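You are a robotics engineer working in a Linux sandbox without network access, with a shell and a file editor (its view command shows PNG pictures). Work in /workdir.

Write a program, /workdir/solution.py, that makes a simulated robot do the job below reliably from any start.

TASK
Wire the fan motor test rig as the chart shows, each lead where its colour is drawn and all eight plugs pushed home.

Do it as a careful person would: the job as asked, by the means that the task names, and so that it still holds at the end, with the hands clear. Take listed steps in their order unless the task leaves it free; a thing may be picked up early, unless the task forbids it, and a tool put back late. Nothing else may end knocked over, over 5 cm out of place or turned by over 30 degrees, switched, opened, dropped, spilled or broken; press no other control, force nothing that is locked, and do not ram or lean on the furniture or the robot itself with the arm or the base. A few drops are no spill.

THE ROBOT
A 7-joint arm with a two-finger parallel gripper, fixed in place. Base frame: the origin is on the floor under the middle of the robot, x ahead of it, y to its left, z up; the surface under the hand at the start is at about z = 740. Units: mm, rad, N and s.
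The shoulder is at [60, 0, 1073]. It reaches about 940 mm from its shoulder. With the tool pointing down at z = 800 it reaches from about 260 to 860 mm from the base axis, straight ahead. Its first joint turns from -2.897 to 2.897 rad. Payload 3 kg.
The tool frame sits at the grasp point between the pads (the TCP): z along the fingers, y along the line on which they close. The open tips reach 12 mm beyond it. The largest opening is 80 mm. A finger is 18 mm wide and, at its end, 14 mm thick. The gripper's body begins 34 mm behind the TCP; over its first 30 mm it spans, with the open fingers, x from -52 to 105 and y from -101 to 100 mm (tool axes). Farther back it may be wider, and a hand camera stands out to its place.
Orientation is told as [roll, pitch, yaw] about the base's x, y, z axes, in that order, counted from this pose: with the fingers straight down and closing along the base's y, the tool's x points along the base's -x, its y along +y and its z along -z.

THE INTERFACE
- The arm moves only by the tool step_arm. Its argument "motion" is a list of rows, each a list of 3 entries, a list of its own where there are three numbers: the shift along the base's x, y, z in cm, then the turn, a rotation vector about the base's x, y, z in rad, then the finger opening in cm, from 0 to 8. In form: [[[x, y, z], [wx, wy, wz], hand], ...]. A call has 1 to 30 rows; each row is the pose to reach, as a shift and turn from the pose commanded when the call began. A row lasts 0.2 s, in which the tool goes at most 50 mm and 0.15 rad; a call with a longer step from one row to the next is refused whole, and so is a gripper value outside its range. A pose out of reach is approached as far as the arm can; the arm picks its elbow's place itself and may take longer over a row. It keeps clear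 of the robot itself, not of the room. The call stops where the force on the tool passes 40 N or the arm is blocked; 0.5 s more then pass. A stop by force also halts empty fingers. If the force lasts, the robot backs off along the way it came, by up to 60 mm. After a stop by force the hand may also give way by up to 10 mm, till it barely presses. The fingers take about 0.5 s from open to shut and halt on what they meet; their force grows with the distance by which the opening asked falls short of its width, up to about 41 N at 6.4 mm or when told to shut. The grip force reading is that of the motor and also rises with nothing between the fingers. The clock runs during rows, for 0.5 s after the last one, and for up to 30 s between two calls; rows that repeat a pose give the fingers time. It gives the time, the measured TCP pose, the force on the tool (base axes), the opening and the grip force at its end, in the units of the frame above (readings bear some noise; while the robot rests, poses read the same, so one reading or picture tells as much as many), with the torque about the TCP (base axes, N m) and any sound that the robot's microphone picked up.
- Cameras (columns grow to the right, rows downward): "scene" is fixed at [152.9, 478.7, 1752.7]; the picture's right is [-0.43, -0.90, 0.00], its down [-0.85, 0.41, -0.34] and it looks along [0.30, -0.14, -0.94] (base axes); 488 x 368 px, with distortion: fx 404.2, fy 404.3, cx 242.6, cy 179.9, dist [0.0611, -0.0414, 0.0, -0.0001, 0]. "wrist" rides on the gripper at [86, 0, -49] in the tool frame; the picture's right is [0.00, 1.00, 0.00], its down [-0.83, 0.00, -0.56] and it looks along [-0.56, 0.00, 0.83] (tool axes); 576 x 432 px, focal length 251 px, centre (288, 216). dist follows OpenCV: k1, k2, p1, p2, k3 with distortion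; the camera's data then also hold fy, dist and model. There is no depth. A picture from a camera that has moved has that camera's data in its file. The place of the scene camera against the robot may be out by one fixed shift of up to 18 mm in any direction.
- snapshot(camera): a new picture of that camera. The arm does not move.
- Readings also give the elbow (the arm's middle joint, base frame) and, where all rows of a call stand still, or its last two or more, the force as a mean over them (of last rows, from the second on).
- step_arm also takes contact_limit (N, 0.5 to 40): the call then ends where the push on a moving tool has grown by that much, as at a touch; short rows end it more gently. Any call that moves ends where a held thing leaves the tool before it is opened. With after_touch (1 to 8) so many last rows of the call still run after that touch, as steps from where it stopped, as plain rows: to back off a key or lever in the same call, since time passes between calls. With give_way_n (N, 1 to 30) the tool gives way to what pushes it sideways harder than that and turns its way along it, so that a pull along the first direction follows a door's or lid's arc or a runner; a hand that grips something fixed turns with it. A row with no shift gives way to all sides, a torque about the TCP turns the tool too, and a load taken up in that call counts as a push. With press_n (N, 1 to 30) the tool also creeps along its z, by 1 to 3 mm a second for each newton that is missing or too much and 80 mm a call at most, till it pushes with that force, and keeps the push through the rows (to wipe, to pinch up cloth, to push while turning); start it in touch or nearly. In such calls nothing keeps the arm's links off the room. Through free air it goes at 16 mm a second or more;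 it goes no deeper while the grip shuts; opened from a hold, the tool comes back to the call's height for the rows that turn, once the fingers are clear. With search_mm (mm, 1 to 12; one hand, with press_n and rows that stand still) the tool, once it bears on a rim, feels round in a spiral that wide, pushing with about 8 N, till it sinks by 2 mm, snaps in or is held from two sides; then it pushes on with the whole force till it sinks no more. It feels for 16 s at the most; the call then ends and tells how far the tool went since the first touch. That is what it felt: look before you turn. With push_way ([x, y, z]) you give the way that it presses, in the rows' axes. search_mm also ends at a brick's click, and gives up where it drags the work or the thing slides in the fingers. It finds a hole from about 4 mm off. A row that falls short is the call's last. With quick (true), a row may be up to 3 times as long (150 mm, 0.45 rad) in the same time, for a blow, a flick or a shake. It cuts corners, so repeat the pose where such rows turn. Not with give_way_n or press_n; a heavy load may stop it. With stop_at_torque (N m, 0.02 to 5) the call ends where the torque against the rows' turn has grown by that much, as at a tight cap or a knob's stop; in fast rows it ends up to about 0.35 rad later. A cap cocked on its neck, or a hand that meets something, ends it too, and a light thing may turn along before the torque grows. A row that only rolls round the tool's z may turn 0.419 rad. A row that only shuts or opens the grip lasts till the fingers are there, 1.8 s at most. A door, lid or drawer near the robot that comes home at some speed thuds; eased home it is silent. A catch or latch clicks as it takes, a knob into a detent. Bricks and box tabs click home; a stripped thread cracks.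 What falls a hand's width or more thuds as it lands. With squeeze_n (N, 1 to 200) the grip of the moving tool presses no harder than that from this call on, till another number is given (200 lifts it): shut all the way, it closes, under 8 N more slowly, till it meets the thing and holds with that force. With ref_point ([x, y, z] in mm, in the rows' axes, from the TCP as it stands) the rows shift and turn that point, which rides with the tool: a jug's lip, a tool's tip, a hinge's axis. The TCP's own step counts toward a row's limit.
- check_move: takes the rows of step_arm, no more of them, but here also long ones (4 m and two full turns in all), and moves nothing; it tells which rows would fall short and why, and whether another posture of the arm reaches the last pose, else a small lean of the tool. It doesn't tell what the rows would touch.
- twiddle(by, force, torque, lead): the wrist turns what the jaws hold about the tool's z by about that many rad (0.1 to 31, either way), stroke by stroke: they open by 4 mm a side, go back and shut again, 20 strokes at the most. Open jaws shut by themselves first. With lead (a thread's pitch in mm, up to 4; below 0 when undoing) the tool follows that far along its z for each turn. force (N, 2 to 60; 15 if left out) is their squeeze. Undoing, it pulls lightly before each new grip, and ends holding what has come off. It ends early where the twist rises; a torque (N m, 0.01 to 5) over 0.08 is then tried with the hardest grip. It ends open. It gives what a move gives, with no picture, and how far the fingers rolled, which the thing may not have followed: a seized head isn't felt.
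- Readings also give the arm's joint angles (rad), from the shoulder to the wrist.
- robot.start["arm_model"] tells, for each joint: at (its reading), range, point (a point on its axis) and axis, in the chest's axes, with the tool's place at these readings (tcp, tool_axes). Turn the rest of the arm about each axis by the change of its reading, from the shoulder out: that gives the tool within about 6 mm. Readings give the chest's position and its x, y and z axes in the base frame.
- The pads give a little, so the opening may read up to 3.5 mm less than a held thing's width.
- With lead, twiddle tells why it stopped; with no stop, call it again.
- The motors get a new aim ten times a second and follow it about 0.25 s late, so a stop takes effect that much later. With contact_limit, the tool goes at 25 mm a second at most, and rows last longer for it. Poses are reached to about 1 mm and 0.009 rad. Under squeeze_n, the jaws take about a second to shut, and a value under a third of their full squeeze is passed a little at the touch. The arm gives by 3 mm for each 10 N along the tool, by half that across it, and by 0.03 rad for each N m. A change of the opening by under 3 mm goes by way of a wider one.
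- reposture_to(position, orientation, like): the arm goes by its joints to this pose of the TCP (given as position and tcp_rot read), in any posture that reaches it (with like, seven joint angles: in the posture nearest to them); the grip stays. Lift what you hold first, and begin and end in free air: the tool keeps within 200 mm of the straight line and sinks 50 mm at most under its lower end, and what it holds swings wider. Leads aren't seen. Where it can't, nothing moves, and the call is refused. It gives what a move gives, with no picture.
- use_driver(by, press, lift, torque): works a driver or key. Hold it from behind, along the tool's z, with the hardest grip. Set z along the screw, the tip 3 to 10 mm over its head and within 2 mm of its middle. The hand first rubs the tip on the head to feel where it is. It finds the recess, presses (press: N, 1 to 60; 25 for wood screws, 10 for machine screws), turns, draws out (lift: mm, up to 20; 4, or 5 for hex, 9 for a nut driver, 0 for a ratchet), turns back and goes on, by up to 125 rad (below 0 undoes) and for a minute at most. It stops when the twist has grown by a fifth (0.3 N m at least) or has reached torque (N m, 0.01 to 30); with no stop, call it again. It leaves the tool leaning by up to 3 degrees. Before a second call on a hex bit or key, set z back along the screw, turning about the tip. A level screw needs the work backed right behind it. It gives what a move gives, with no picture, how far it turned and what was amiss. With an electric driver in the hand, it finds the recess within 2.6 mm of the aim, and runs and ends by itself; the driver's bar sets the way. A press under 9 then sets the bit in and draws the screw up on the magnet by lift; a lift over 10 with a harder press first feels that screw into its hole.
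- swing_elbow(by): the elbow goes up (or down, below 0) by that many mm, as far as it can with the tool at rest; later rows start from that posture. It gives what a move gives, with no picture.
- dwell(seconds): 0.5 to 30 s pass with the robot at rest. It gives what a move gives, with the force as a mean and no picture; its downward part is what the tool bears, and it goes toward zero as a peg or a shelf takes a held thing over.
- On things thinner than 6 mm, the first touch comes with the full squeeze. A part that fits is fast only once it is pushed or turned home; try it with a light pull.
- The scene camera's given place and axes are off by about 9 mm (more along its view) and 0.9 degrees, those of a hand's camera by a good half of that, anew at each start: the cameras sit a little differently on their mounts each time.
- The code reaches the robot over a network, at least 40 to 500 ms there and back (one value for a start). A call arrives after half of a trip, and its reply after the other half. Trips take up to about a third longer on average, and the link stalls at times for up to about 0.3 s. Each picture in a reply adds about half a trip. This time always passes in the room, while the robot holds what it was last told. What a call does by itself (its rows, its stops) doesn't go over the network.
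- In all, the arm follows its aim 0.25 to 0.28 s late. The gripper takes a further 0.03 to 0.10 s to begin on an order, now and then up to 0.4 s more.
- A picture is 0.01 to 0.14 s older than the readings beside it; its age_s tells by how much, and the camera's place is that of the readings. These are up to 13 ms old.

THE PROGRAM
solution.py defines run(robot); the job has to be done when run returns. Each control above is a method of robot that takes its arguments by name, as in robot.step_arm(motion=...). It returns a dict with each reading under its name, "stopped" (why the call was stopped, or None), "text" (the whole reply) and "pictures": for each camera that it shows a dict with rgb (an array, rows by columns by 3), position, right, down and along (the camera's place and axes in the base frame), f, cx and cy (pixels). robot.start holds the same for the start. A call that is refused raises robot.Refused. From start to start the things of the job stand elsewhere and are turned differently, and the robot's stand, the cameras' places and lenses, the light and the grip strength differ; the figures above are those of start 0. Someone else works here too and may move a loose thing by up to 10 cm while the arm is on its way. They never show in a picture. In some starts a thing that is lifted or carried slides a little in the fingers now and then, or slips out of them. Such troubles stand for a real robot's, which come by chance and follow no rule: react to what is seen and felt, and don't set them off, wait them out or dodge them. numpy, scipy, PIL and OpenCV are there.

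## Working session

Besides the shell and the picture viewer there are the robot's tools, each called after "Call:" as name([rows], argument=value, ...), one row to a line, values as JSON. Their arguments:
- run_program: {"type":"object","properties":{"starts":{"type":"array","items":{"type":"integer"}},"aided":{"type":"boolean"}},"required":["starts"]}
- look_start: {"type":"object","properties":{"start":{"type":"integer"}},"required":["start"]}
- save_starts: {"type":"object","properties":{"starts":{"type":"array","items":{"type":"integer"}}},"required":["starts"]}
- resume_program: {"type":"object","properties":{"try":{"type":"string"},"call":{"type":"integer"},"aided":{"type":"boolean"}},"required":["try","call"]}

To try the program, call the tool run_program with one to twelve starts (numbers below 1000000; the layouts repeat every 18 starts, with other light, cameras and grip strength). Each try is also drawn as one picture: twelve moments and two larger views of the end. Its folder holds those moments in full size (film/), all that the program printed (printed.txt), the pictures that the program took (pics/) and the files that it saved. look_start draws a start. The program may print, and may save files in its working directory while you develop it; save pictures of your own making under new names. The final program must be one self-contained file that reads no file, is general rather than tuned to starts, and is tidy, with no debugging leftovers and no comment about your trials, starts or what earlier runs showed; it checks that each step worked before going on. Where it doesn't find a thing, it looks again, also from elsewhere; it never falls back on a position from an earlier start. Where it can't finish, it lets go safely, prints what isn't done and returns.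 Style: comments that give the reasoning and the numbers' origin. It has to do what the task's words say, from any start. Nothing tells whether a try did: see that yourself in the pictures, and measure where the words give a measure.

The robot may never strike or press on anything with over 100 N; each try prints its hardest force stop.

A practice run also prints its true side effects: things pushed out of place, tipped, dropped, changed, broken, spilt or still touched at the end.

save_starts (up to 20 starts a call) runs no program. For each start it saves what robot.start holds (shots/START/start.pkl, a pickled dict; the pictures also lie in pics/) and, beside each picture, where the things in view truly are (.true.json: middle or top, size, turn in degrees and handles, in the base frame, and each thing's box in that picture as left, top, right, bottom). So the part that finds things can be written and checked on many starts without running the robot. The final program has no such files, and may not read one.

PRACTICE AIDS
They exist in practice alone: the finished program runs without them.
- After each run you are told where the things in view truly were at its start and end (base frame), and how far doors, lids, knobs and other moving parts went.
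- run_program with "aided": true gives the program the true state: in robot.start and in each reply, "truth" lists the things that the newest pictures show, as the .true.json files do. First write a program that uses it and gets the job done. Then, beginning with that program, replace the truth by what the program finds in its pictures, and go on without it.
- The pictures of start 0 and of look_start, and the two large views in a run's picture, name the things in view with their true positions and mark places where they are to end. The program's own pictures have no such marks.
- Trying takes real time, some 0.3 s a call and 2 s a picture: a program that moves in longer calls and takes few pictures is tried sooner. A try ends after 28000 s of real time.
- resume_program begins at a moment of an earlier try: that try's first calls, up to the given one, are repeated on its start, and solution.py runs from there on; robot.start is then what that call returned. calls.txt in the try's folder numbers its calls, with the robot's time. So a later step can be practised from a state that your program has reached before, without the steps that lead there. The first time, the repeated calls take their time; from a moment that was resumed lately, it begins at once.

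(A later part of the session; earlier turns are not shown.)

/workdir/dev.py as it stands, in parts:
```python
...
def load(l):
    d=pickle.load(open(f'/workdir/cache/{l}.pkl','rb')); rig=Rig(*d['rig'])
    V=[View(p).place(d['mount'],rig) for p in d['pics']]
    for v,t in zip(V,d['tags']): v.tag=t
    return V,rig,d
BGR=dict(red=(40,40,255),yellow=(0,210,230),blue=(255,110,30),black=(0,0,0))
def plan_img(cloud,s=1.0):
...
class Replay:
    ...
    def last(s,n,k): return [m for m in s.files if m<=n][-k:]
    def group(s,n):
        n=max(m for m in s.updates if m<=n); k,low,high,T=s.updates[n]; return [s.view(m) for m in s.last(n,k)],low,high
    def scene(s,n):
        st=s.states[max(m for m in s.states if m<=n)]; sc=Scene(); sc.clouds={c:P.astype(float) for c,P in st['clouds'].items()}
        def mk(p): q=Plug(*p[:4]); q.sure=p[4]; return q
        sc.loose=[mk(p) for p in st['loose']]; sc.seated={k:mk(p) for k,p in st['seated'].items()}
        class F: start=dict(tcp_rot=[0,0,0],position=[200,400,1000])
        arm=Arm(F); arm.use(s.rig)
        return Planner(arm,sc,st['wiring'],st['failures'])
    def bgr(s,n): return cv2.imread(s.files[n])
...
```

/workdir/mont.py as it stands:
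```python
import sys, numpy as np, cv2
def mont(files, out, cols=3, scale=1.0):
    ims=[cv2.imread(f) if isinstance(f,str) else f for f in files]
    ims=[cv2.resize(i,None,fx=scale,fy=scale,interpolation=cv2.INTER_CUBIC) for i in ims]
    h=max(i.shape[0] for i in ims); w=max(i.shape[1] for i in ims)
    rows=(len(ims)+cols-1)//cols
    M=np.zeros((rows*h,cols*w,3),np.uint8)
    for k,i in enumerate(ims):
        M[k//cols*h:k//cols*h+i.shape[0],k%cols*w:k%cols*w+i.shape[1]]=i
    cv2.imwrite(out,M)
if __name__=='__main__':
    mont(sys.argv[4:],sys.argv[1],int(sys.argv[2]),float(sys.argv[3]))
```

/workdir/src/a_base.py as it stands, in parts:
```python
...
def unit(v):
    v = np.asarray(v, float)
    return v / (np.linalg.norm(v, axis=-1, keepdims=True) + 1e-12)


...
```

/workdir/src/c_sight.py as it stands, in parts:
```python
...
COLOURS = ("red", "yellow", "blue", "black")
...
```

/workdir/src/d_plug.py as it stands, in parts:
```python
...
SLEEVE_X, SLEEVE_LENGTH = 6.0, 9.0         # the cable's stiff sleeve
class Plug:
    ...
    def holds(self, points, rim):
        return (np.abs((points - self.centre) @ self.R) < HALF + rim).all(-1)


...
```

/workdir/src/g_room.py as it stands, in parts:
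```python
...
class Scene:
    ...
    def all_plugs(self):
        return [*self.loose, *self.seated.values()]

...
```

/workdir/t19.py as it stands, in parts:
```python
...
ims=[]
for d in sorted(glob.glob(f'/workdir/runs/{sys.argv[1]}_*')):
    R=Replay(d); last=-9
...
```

```bash
cd /workdir && cat > t20.py <<'P'
from dev import *
# t20 RUN n1,n2.. : for each step start n, plan picture + two of the close pictures before it
R=Replay(sys.argv[1]); ims=[]
for n in map(int,sys.argv[2].split(',')):
    m=max(k for k in R.states if k<=n)
    ims.append(cv2.resize(cv2.imread(R.d+'/plan%04d.png'%m),(576,279)))
    ims[-1]=cv2.copyMakeBorder(ims[-1],0,153,0,0,cv2.BORDER_CONSTANT)
    for k in R.last(m,3)[::2]:
        im=R.bgr(k); cv2.putText(im,str(k),(5,20),0,.7,(255,0,255),2); ims.append(im)
mont(ims,'v/a.png',3,.9)
P
python t20.py 013_2 257,291; cp v/a.png v/b.png; python t20.py 013_6 1435,1574; python mont.py v/a.png 1 1 v/b.png v/a.png
```

```text
(no output)
```

View /workdir/v/a.png

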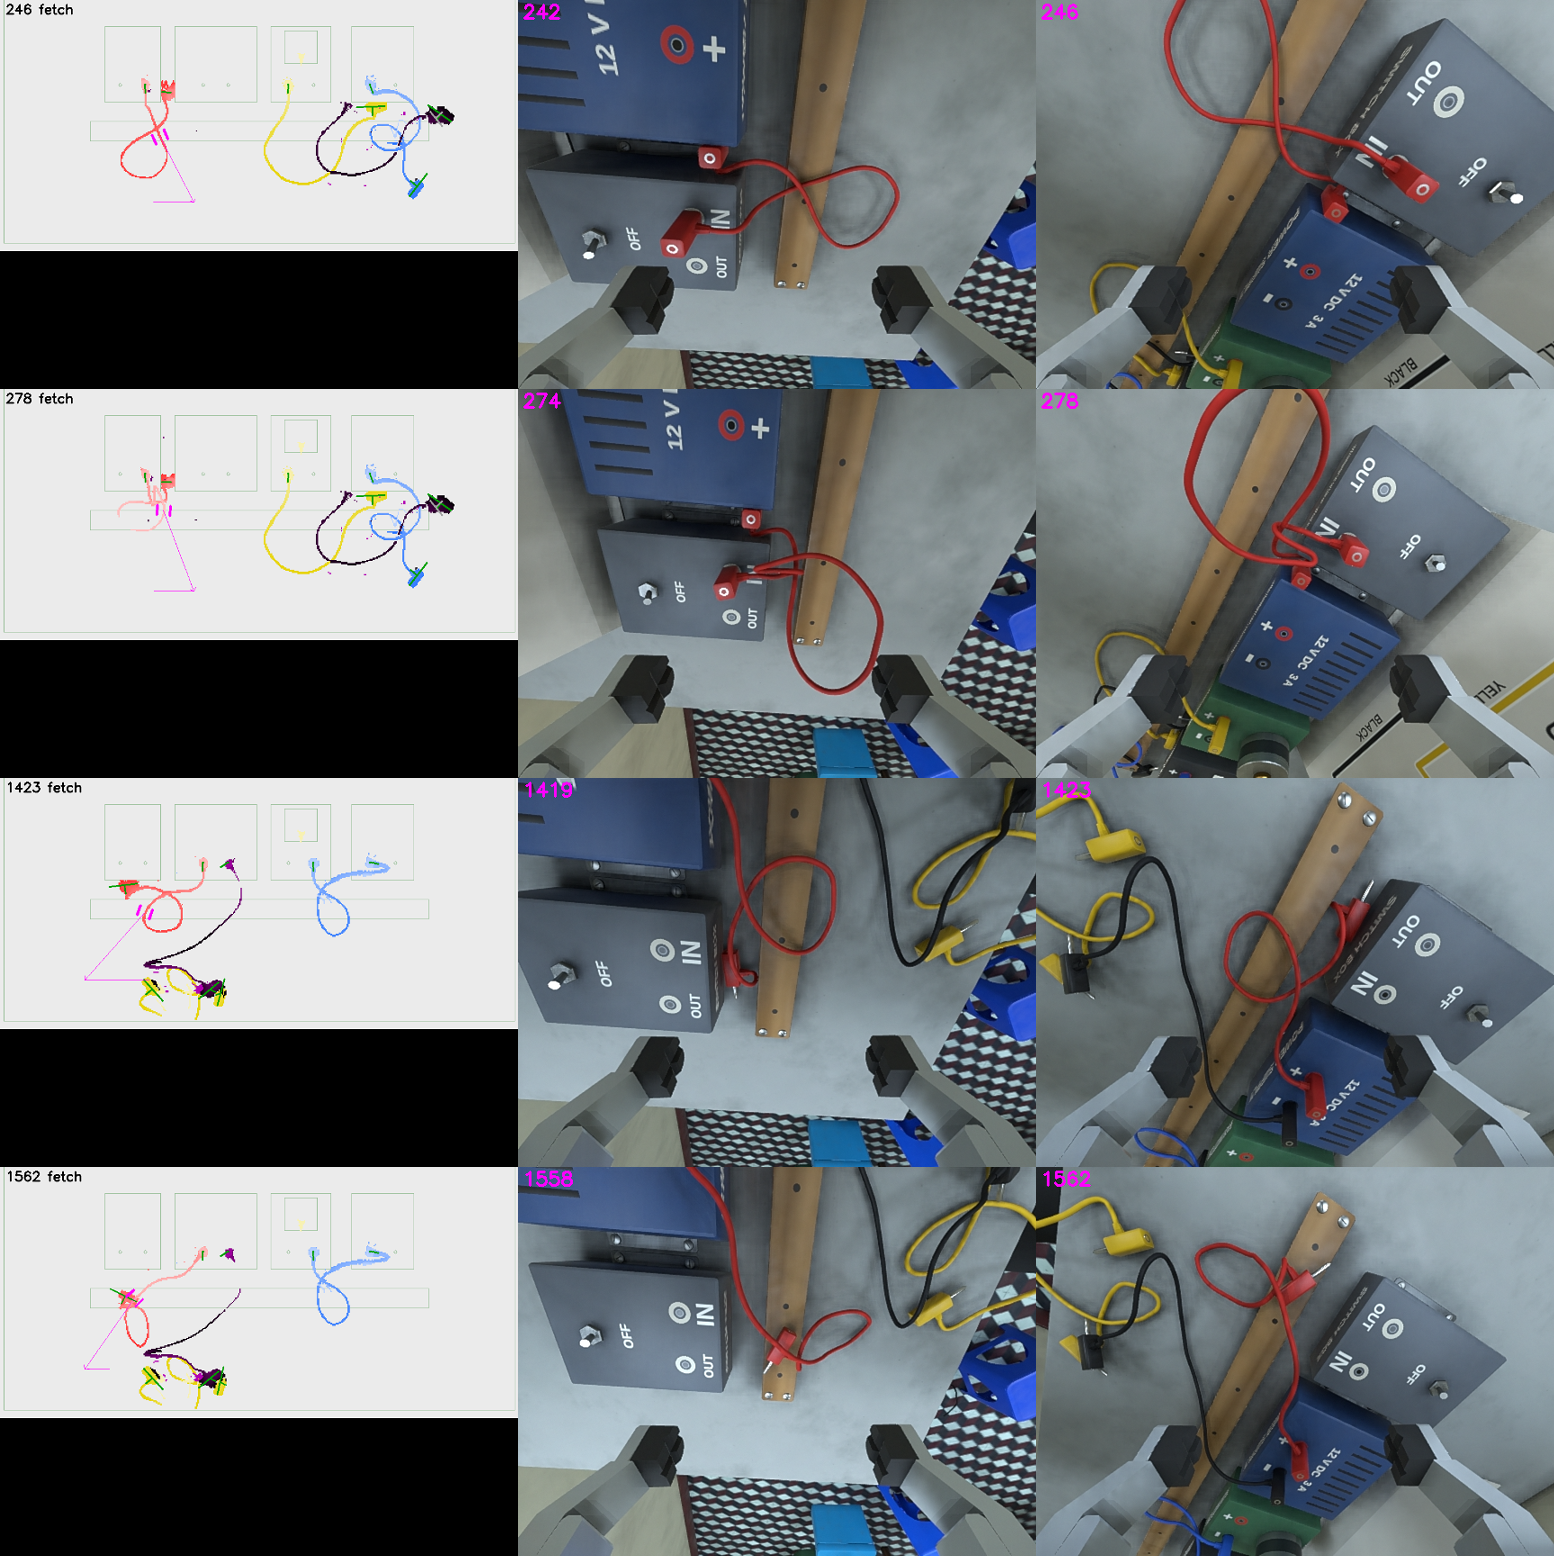

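```bash
cd /workdir
python - <<'P'
import pickle,numpy as np,glob,re
s=pickle.load(open('/workdir/shots/0/start.pkl','rb'))
m=s['arm_model']; 
for k,v in m.items():
    if k=='joints' or isinstance(v,list) and isinstance(v[0],dict):
        for j in v: print(j)
    else: print(k,v)
for d in sorted(glob.glob('runs/013_*')):
    L=open(d+'/log.txt').read().split('\n'); h=False
    for l in L:
        if 'STEP' in l: st=l; h=False
        if 'plug_in True' in l: h=True
        if '->' in l and h: print(d[14:],re.search(r' a\d+',st).group(0),st[st.find('sock'):st.find('err')],l[l.find('q'):])
P
```

```text
at [1.21684, -0.21031, 0.01484, 2.45446, 0.00384, 0.89727, 1.22924]
range [[-2.86234, 2.86234], [-1.72788, 1.72788], [-2.86234, 2.86234], [0.10472, 3.03687], [-2.86234, 2.86234], [-0.57596, 3.12414], [-3.64774, 2.07694]]
point [[60.0, 0.0, 0.0], [60.0, 0.0, 0.0], [37.1, -61.9, 309.0], [64.0, 14.2, 326.3], [181.6, 345.6, 151.3], [181.6, 345.6, 151.3], [211.1, 428.5, 44.3]]
axis [[0.0, 0.0, 1.0], [-0.938, 0.3466, 0.0], [-0.0723, -0.1958, 0.978], [-0.9429, 0.333, -0.0031], [0.2622, 0.7365, -0.6236], [-0.9421, 0.3353, 0.0], [0.0001, 0.0001, -1.0]]
slides [False, False, False, False, False, False, False]
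tcp [211.1, 428.5, -55.7]
tool_axes [[-1.0, 0.0003, -0.0001], [0.0003, 1.0, 0.0001], [0.0001, 0.0001, -1.0]]
1  a48 sock4 h0  q [ 1.8  0.9 -1.1  2.2  2.4  0.6 -1.8]
10  a30 sock5 h-9  q [ 0.   0.5 -0.4  2.1  1.4  0.2 -1.4]
10  a42 sock1 h49  q [ 2.3 -0.8 -2.6  1.9 -2.4 -0.4  1.2]
13  a0 sock2 h40  q [ 0.7  0.7  0.2  1.7 -0.1  0.8 -0.6]
13  a42 sock4 h40  q [-0.1  0.8  0.7  1.9  0.5  0.3 -1.6]
2  a30 sock1 h0  q [ 1.3  0.6 -0.3  2.1  0.4 -0.  -0. ]
2  a30 sock4 h0  q [ 0.3  0.5  0.3  2.2  0.3 -0.1 -0.5]
2  a42 sock6 h20  q [ 0.3  0.6  0.   1.9  1.3  0.5 -1.9]
2  a48 sock2 h10  q [ 1.9  1.  -1.1  2.2  2.5  0.7 -1.9]
2  a42 sock5 h-10  q [ 1.1  0.7 -0.6  2.   2.1  0.3 -1.9]
3  a30 sock1 h-40  q [ 1.6  0.7 -0.6  2.  -0.3  0.3  1.4]
3  a48 sock2 h40  q [-0.   0.9  0.6  1.8 -2.1 -0.4  1. ]
6  a15 sock5 h0  q [ 0.9  0.5 -0.3  2.2  0.6  0.3 -0.7]
6  a0 sock2 h0  q [ 1.4  0.5 -0.5  2.   0.4  0.7 -0.1]
6  a42 sock3 h29  q [-0.   0.6  0.6  2.4 -0.7 -0.3 -0.1]
6  a48 sock6 h-9  q [-1.   1.3  1.2  2.2 -2.4  0.6  1.1]
8  a15 sock4 h10  q [ 0.5  0.6 -0.   1.9  0.3  0.5 -0.7]
8  a42 sock5 h0  q [ 0.3  0.6  0.2  1.9  1.7  0.1 -2. ]
```

```bash
cd /workdir && cp -r src src_old013 && cat > src/e_cable.py <<'P'
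LEAD_LENGTH = 430.0                        # between the sleeves, traced in pictures


def piece_worth(start, first, end, last):
    """How well a piece of cable fits that leaves along one direction and arrives along another.

    Up to 10 mm count as seen, the rest as a gap. A bend of 10 mm radius, the sharpest
    that the leads take, cancels the gain; heights are less sure, so they count half."""
    length = np.linalg.norm(end - start, axis=-1)
    a, b = ((x * [1, 1, 0.5]) for x in (unit(end - start) - first, last - unit(end - start)))
    bending = 250 * ((a + b) ** 2 + 2 * (a - b) ** 2).sum(-1) / (length + 10)
    return np.minimum(length, 10) - 0.35 * np.maximum(length - 10, 0) - bending


class Cable:
    """The middle line of one lead's carved points, as beads with their directions."""

    def __init__(self, points, plugs):
        for plug in plugs:
            points = points[~plug.holds(points, 3.0)]
        tree, rows = cKDTree(points), [np.zeros(7)]
        for seed in points[np.unique(np.floor(points / 4.0), axis=0, return_index=True)[1]]:
            for _ in range(2):
                near = points[tree.query_ball_point(seed, 9.0)]
                spread, axes = np.linalg.eigh(np.cov(near.T, bias=True))
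                way, offset = axes[:, 2], near.mean(0) - seed
                seed = seed + offset - way * (offset @ way)
            if len(near) >= 6 and spread[2] > 6:
                rows.append([*seed, *way, np.sqrt(max(spread[0] + spread[1], 0))])
        rows = np.array(rows)[1:]
        rows = rows[np.unique(np.floor(rows[:, :3] / 4.0), axis=0, return_index=True)[1]]
        self.apart = np.linalg.norm(rows[:, None, :3] - rows[:, :3], axis=-1)
        # Specks that are shorter than a finger is wide are noise.
        _, part = csgraph.connected_components(self.apart < 8)
        keep = np.isin(part, [k for k in np.unique(part) if self.apart[np.ix_(part == k, part == k)].max() > 18])
        rows, self.apart, self.part = rows[keep], self.apart[np.ix_(keep, keep)], part[keep]
        self.beads, self.ways, self.girth = rows[:, :3], rows[:, 3:6], rows[:, 6]

    def trace(self, start, goal=None):
        """Follow the cable from a (point, direction), straight on through its own crossings.

        A beam search for the smooth path that explains most beads. Gives the distance along
        it for each bead (infinite off the path), its last (point, direction) and its length."""
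        count = len(self.beads)
        at, way = np.vstack([self.beads] * 2), np.vstack([self.ways, -self.ways])
        apart = np.tile(self.apart, (2, 2))
        worth = np.where((apart > 6) & (apart < 100), piece_worth(at[:, None], way[:, None], at, way), -np.inf)
        finish = np.zeros(2 * count) if goal is None else np.maximum(piece_worth(at, way, goal[0], -goal[1]), -50)
        scores, lengths = piece_worth(*start, at, way), np.linalg.norm(at - start[0], axis=1)
        paths, used, best = np.arange(2 * count)[:, None], apart < 6, (-np.inf, [])
        while True:
            beam = np.argsort(-scores)[:40]
            beam = beam[(scores[beam] > -60) & (lengths[beam] < LEAD_LENGTH + 30)]
            if not len(beam):
                break
            scores, lengths, paths, used = scores[beam], lengths[beam], paths[beam], used[beam]
            total = scores + finish[paths[:, -1]]
            if total.max() > best[0]:
                best = (total.max(), paths[np.argmax(total)])
            onward = np.where(used, -np.inf, scores[:, None] + worth[paths[:, -1]])
            parent, node = onward.argmax(0), np.arange(2 * count)
            scores, lengths = onward[parent, node], lengths[parent] + apart[paths[parent, -1], node]
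            paths, used = np.column_stack([paths[parent], node]), used[parent] | (apart < 6)
        path = best[1]
        if not len(path):
            return np.full(count, np.inf), start, 0.0
        along = np.cumsum(np.linalg.norm(np.diff(np.vstack([start[0], at[path]]), axis=0), axis=1))
        off = apart[path, :count]
        return np.where(off.min(0) < 6, along[off.argmin(0)], np.inf), (at[path[-1]], way[path[-1]]), along[-1]

    def one_end(self):
        """An end of what is seen, as (point, direction into the cable), traced from the longest piece."""
        core = np.flatnonzero(self.part == np.argmax(np.bincount(self.part)))
        k = core[np.argmin(self.girth[core])]
        _, (point, way), _ = self.trace((self.beads[k], self.ways[k]))
        return point, -way

    def crowded(self, along):
        """For each bead, whether another strand would come between the fingers with it."""
        off = self.beads[:, None] - self.beads
        near = (np.hypot(off[..., 0], off[..., 1]) < 14) & (off[..., 2] < 12)
        mark = np.minimum(along, 1e4)
        return (near & (np.abs(mark[:, None] - mark) > 35)).sum(1) > 1
P
cat > t21.py <<'P'
from dev import *
# tracer test on logged states
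import random
random.seed(int(sys.argv[2])); ims=[]; S=[]
for d in sorted(glob.glob(f'/workdir/runs/{sys.argv[1]}_*')):
    R=Replay(d); ns=sorted(R.states)
    S+=[(R,n) for n in (ns[:1] if sys.argv[2]=='0' else ns[:14])]
random.shuffle(S)
for R,n in S[:10]:
    sc=R.scene(n).scene; im,f=plan_img({c:P[::2] for c,P in sc.clouds.items()},1.0); im=(im*.3+255*.7).astype('u1'); txt=''
    for c in COLOURS:
        plugs=[p for p in sc.all_plugs() if p.colour==c and p.known]
        t=time.time(); cab=Cable(sc.clouds[c],plugs)
        if not len(cab.beads): continue
        ends=[(p.at(SLEEVE_X,7,0),p.R[:,1]) for p in plugs] or [cab.one_end()]
        al,last,L=cab.trace(*ends); txt+=' %s%d:%d'%(c[:3],len(plugs),L); dt=time.time()-t
        ok=np.isfinite(al); o=np.argsort(al[ok]); P=cab.beads[ok][o]; a=al[ok][o]
        P=np.array([P[a==v].mean(0) for v in np.unique(a)]+[last[0]]); P=np.vstack([ends[0][0],P])
        cv2.polylines(im,[f(P).astype(np.int32)],False,BGR[c],1,cv2.LINE_AA)
        for k in range(4,len(P)-1,6): cv2.arrowedLine(im,tuple(f(P[k]).astype(int)),tuple(f(P[k+1]).astype(int)),BGR[c],1,tipLength=1)
        for p in plugs: cv2.line(im,tuple(f(p.at(-17,0,0)).astype(int)),tuple(f(p.tip).astype(int)),(0,160,0),2)
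        for b in cab.beads[cab.crowded(al)&ok]: cv2.circle(im,tuple(f(b).astype(int)),1,(255,0,255),-1)
    cv2.putText(im,R.d.split('start')[1]+' %d'%n+txt+' %.1fs'%dt,(10,110),0,.6,(0,0,0),1); ims.append(im[90:,40:])
mont(ims,'v/a.png',2,.9)
P
python t21.py 013 0
```

```text
(no output)
```

View /workdir/v/a.png

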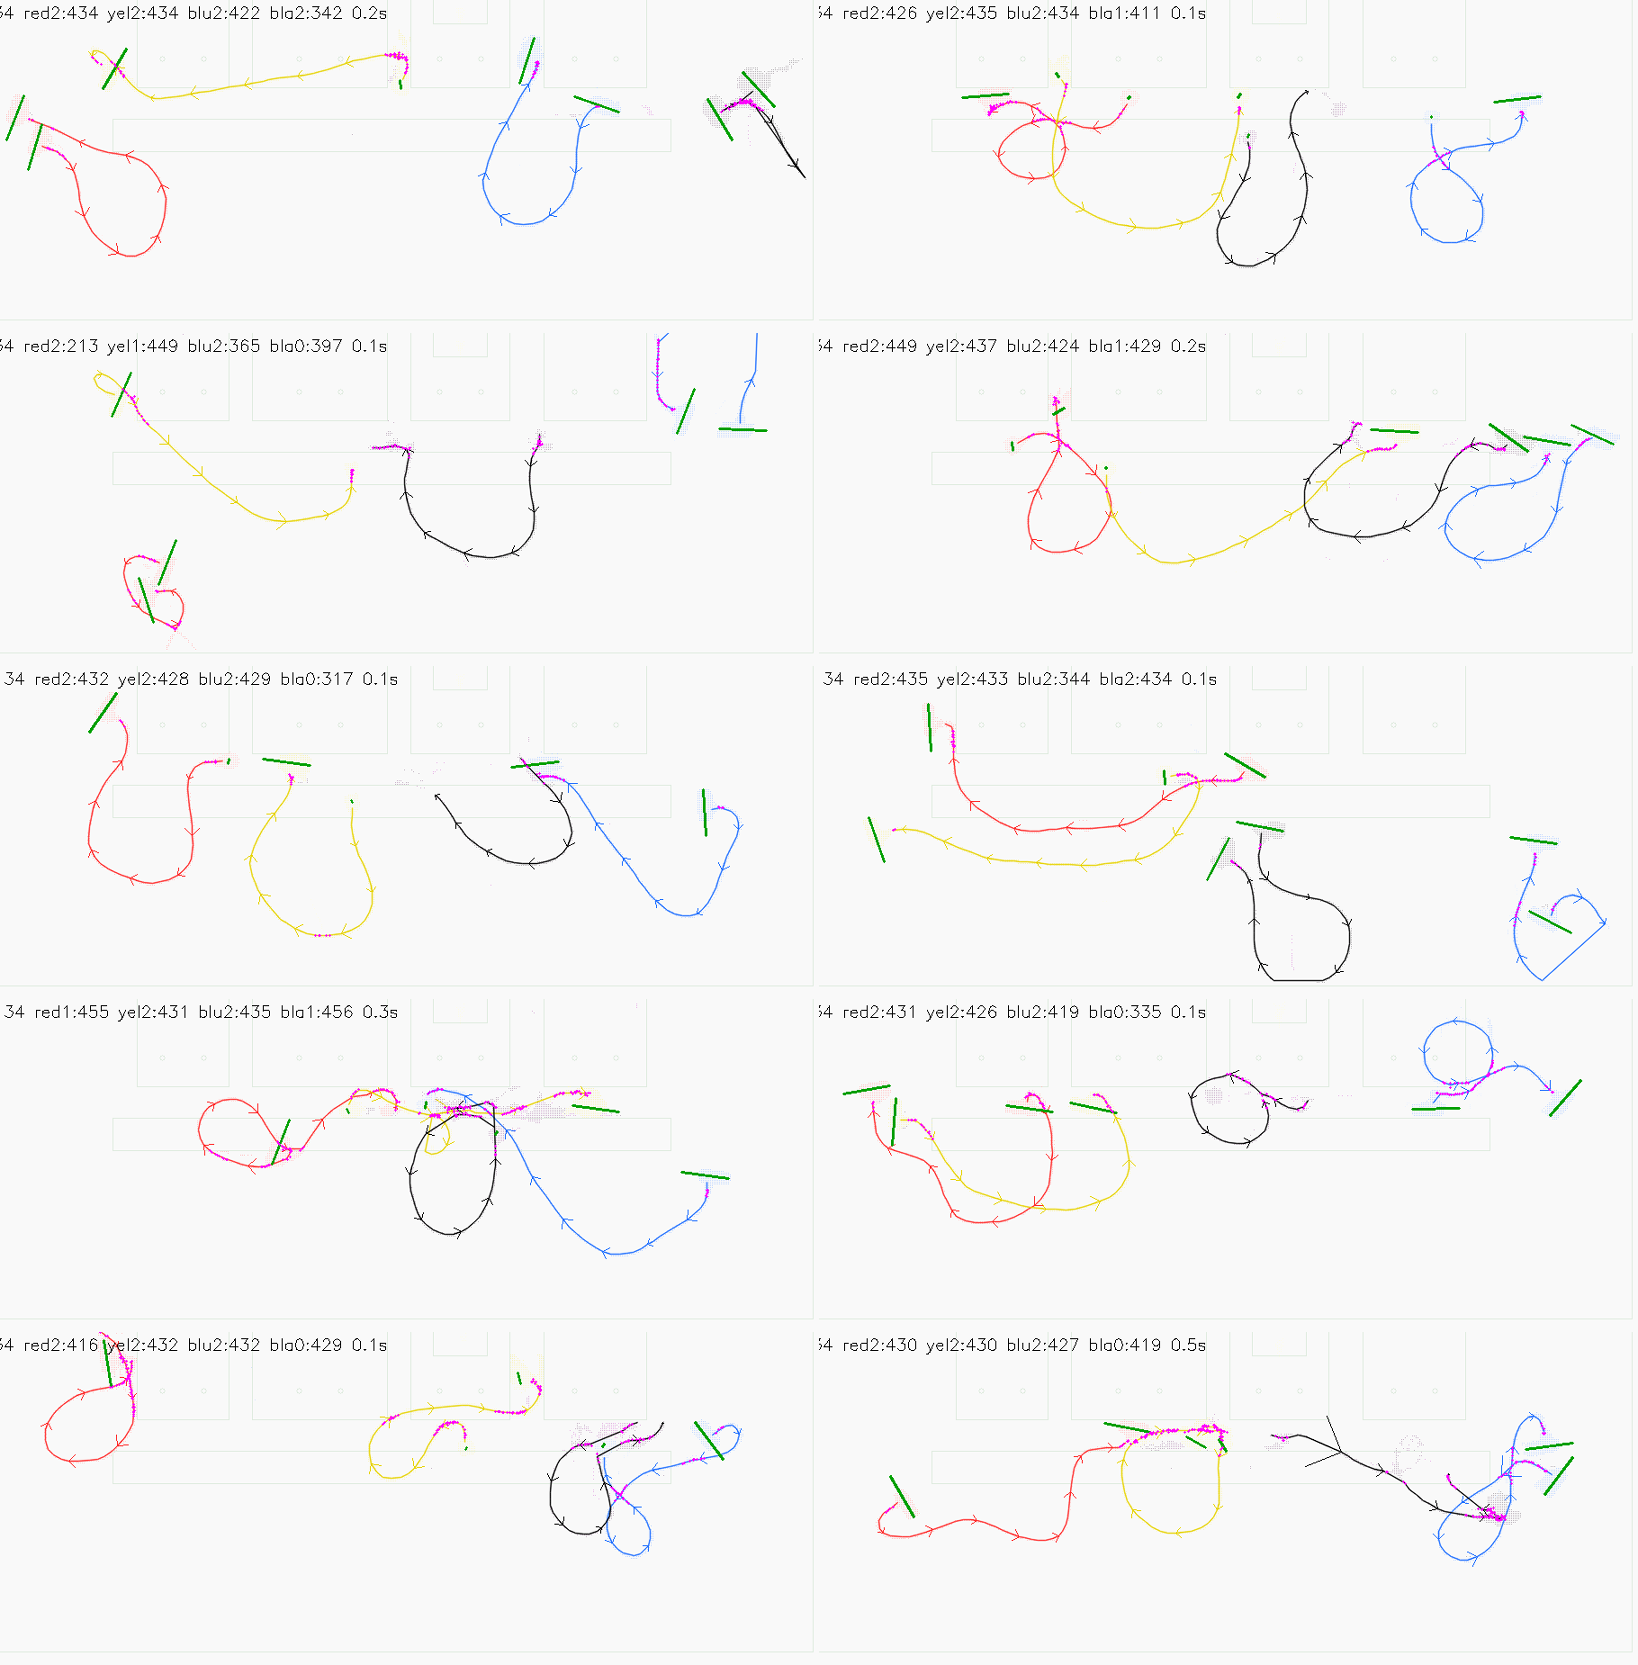

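```bash
cd /workdir && grep -h -B3 -A2 "stop:" runs/013_*/log.txt | grep -B3 -A2 "stop:.*\(40\|passed\|block\)" | grep -v "^--" | cut -c1-210 | head -30; grep -h "stop:" runs/013_*/log.txt | sed 's/.*stop: //; s/row [0-9]*//' | cut -c1-55 | sort | uniq -c; grep -c "short" runs/013_*/log.txt
```

```text
[1036 2004s] rough move red c1.9 at[-213  115   13] h165 t6 a110 q0.71 s1.9 to[-222.  157.   13.]
[1042 2018s] STEP move red c2.5 at[-213  115   13] h167 t7 a110 q0.67 s1.8 to[-221.  157.   15.] err[-0.8 -1.1  0.7] dt3
[1049 2031s]   take True w 13.2 off [-0.5 -0.2 -0.9]
[1053 2043s]    stop: stopped in row 4: the force on the tool passed its limit at 40 N (the  | None F [0.9, -0.5, -0.4] w 13.2 went None
[1055 2048s]   -> True q [ 2.4  0.3 -1.1  2.5  0.2  0.2 -2.5]
[1072 2070s] rough move red c1.5 at[-231  153   13] h169 t5 a110 q0.64 s1.8 to[-222.  200.   13.]
[1088 2283s] STEP fetch blue c2.8 at[-156   41   36] h153 t0 hang40(hid0) end[-134   24   23] pz40.3 spot[-215. -100.] 
[1096 2302s]   take True w 2.5 off [ 0.9 -0.7  0.3]
[1099 2318s]   set_down [-215.  -132.3   30. ] w 2.4
[1101 2319s]    stop: stopped in row 1: the force on the tool passed its limit at 40 N (the  | None F [0.2, 0.2, 1.2] w 25.7 went None
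[1102 2322s]   -> True q [ 0.9  0.2 -0.4  2.4  0.1  0.6 -3.1]
[1121 2349s] rough insert yellow c2.2 at[-164  100    7] h131 t42 a48 q0.67 s1.9 sock4 h40
[1260 2316s]   -> True q [-1.  -0.8  1.5  2.6  1.1  0.9 -1.1]
[1285 2345s] rough move black c2.6 at[-251 -113    7] h-52 t0 a90 q0.57 s1.8 to[-221. -123.   15.]
[1291 2362s] STEP move black c2.4 at[-251 -113    7] h-51 t0 a90 q0.55 s1.7 to[-221. -123.   15.] err[1.8 0.6 0. ] dt0
[1298 2371s]    stop: stopped in row 1: the force on the tool passed its limit at 40 N (the  | None F [-1.0, 0.0, 1.9] w 13.3 went None
[1298 2372s]   take True w 13.3 off [0.5 0.1 0.6]
[1304 2389s]   -> True q [-1.  -0.8  1.5  2.6  1.1  0.9 -0.8]
      1  | snap F [-3.3, -7.1, 25.3] w 13.4 went None
      1  | snap F [-4.2, -1.8, 24.7] w 13.7 went None
      1  | snap F [-6.0, -9.8, 24.4] w 13.4 went None
      1  | snap F [-7.1, -1.6, 25.4] w 13.6 went None
      1  | thud F [0.1, -0.1, 0.3] w 79.6 went None
      1  | thud F [0.1, -0.5, -0.1] w 79.6 went None
      1  | thud F [0.2, -0.2, 0.2] w 79.8 went None
      1  | thud F [0.3, -0.7, -0.2] w 79.5 went None
      1  | thud F [0.7, 0.9, -0.3] w 80.1 went None
      1  | thud F [0.8, -0.3, 0.5] w 79.8 went None
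      1  | thud, thud F [-0.1, 0.8, 0.0] w 26.2 went None
      1  | thud, thud F [0.3, -0.4, -0.1] w 26.6 went None
      1  | thud, thud F [0.5, 1.0, -1.3] w 26.1 went None
     19 stopped in : it sank and bears again, or is held from t
    160 stopped in : the force on the tool changed by as much a
      3 stopped in : the force on the tool passed its limit at 
      1 stopped in : the held thing left the tool; the commande
runs/013_start0/log.txt:0
runs/013_start1/log.txt:3
runs/013_start10/log.txt:7
runs/013_start13/log.txt:5
runs/013_start15/log.txt:0
runs/013_start2/log.txt:6
runs/013_start3/log.txt:7
runs/013_start5/log.txt:7
runs/013_start6/log.txt:0
runs/013_start8/log.txt:4
```

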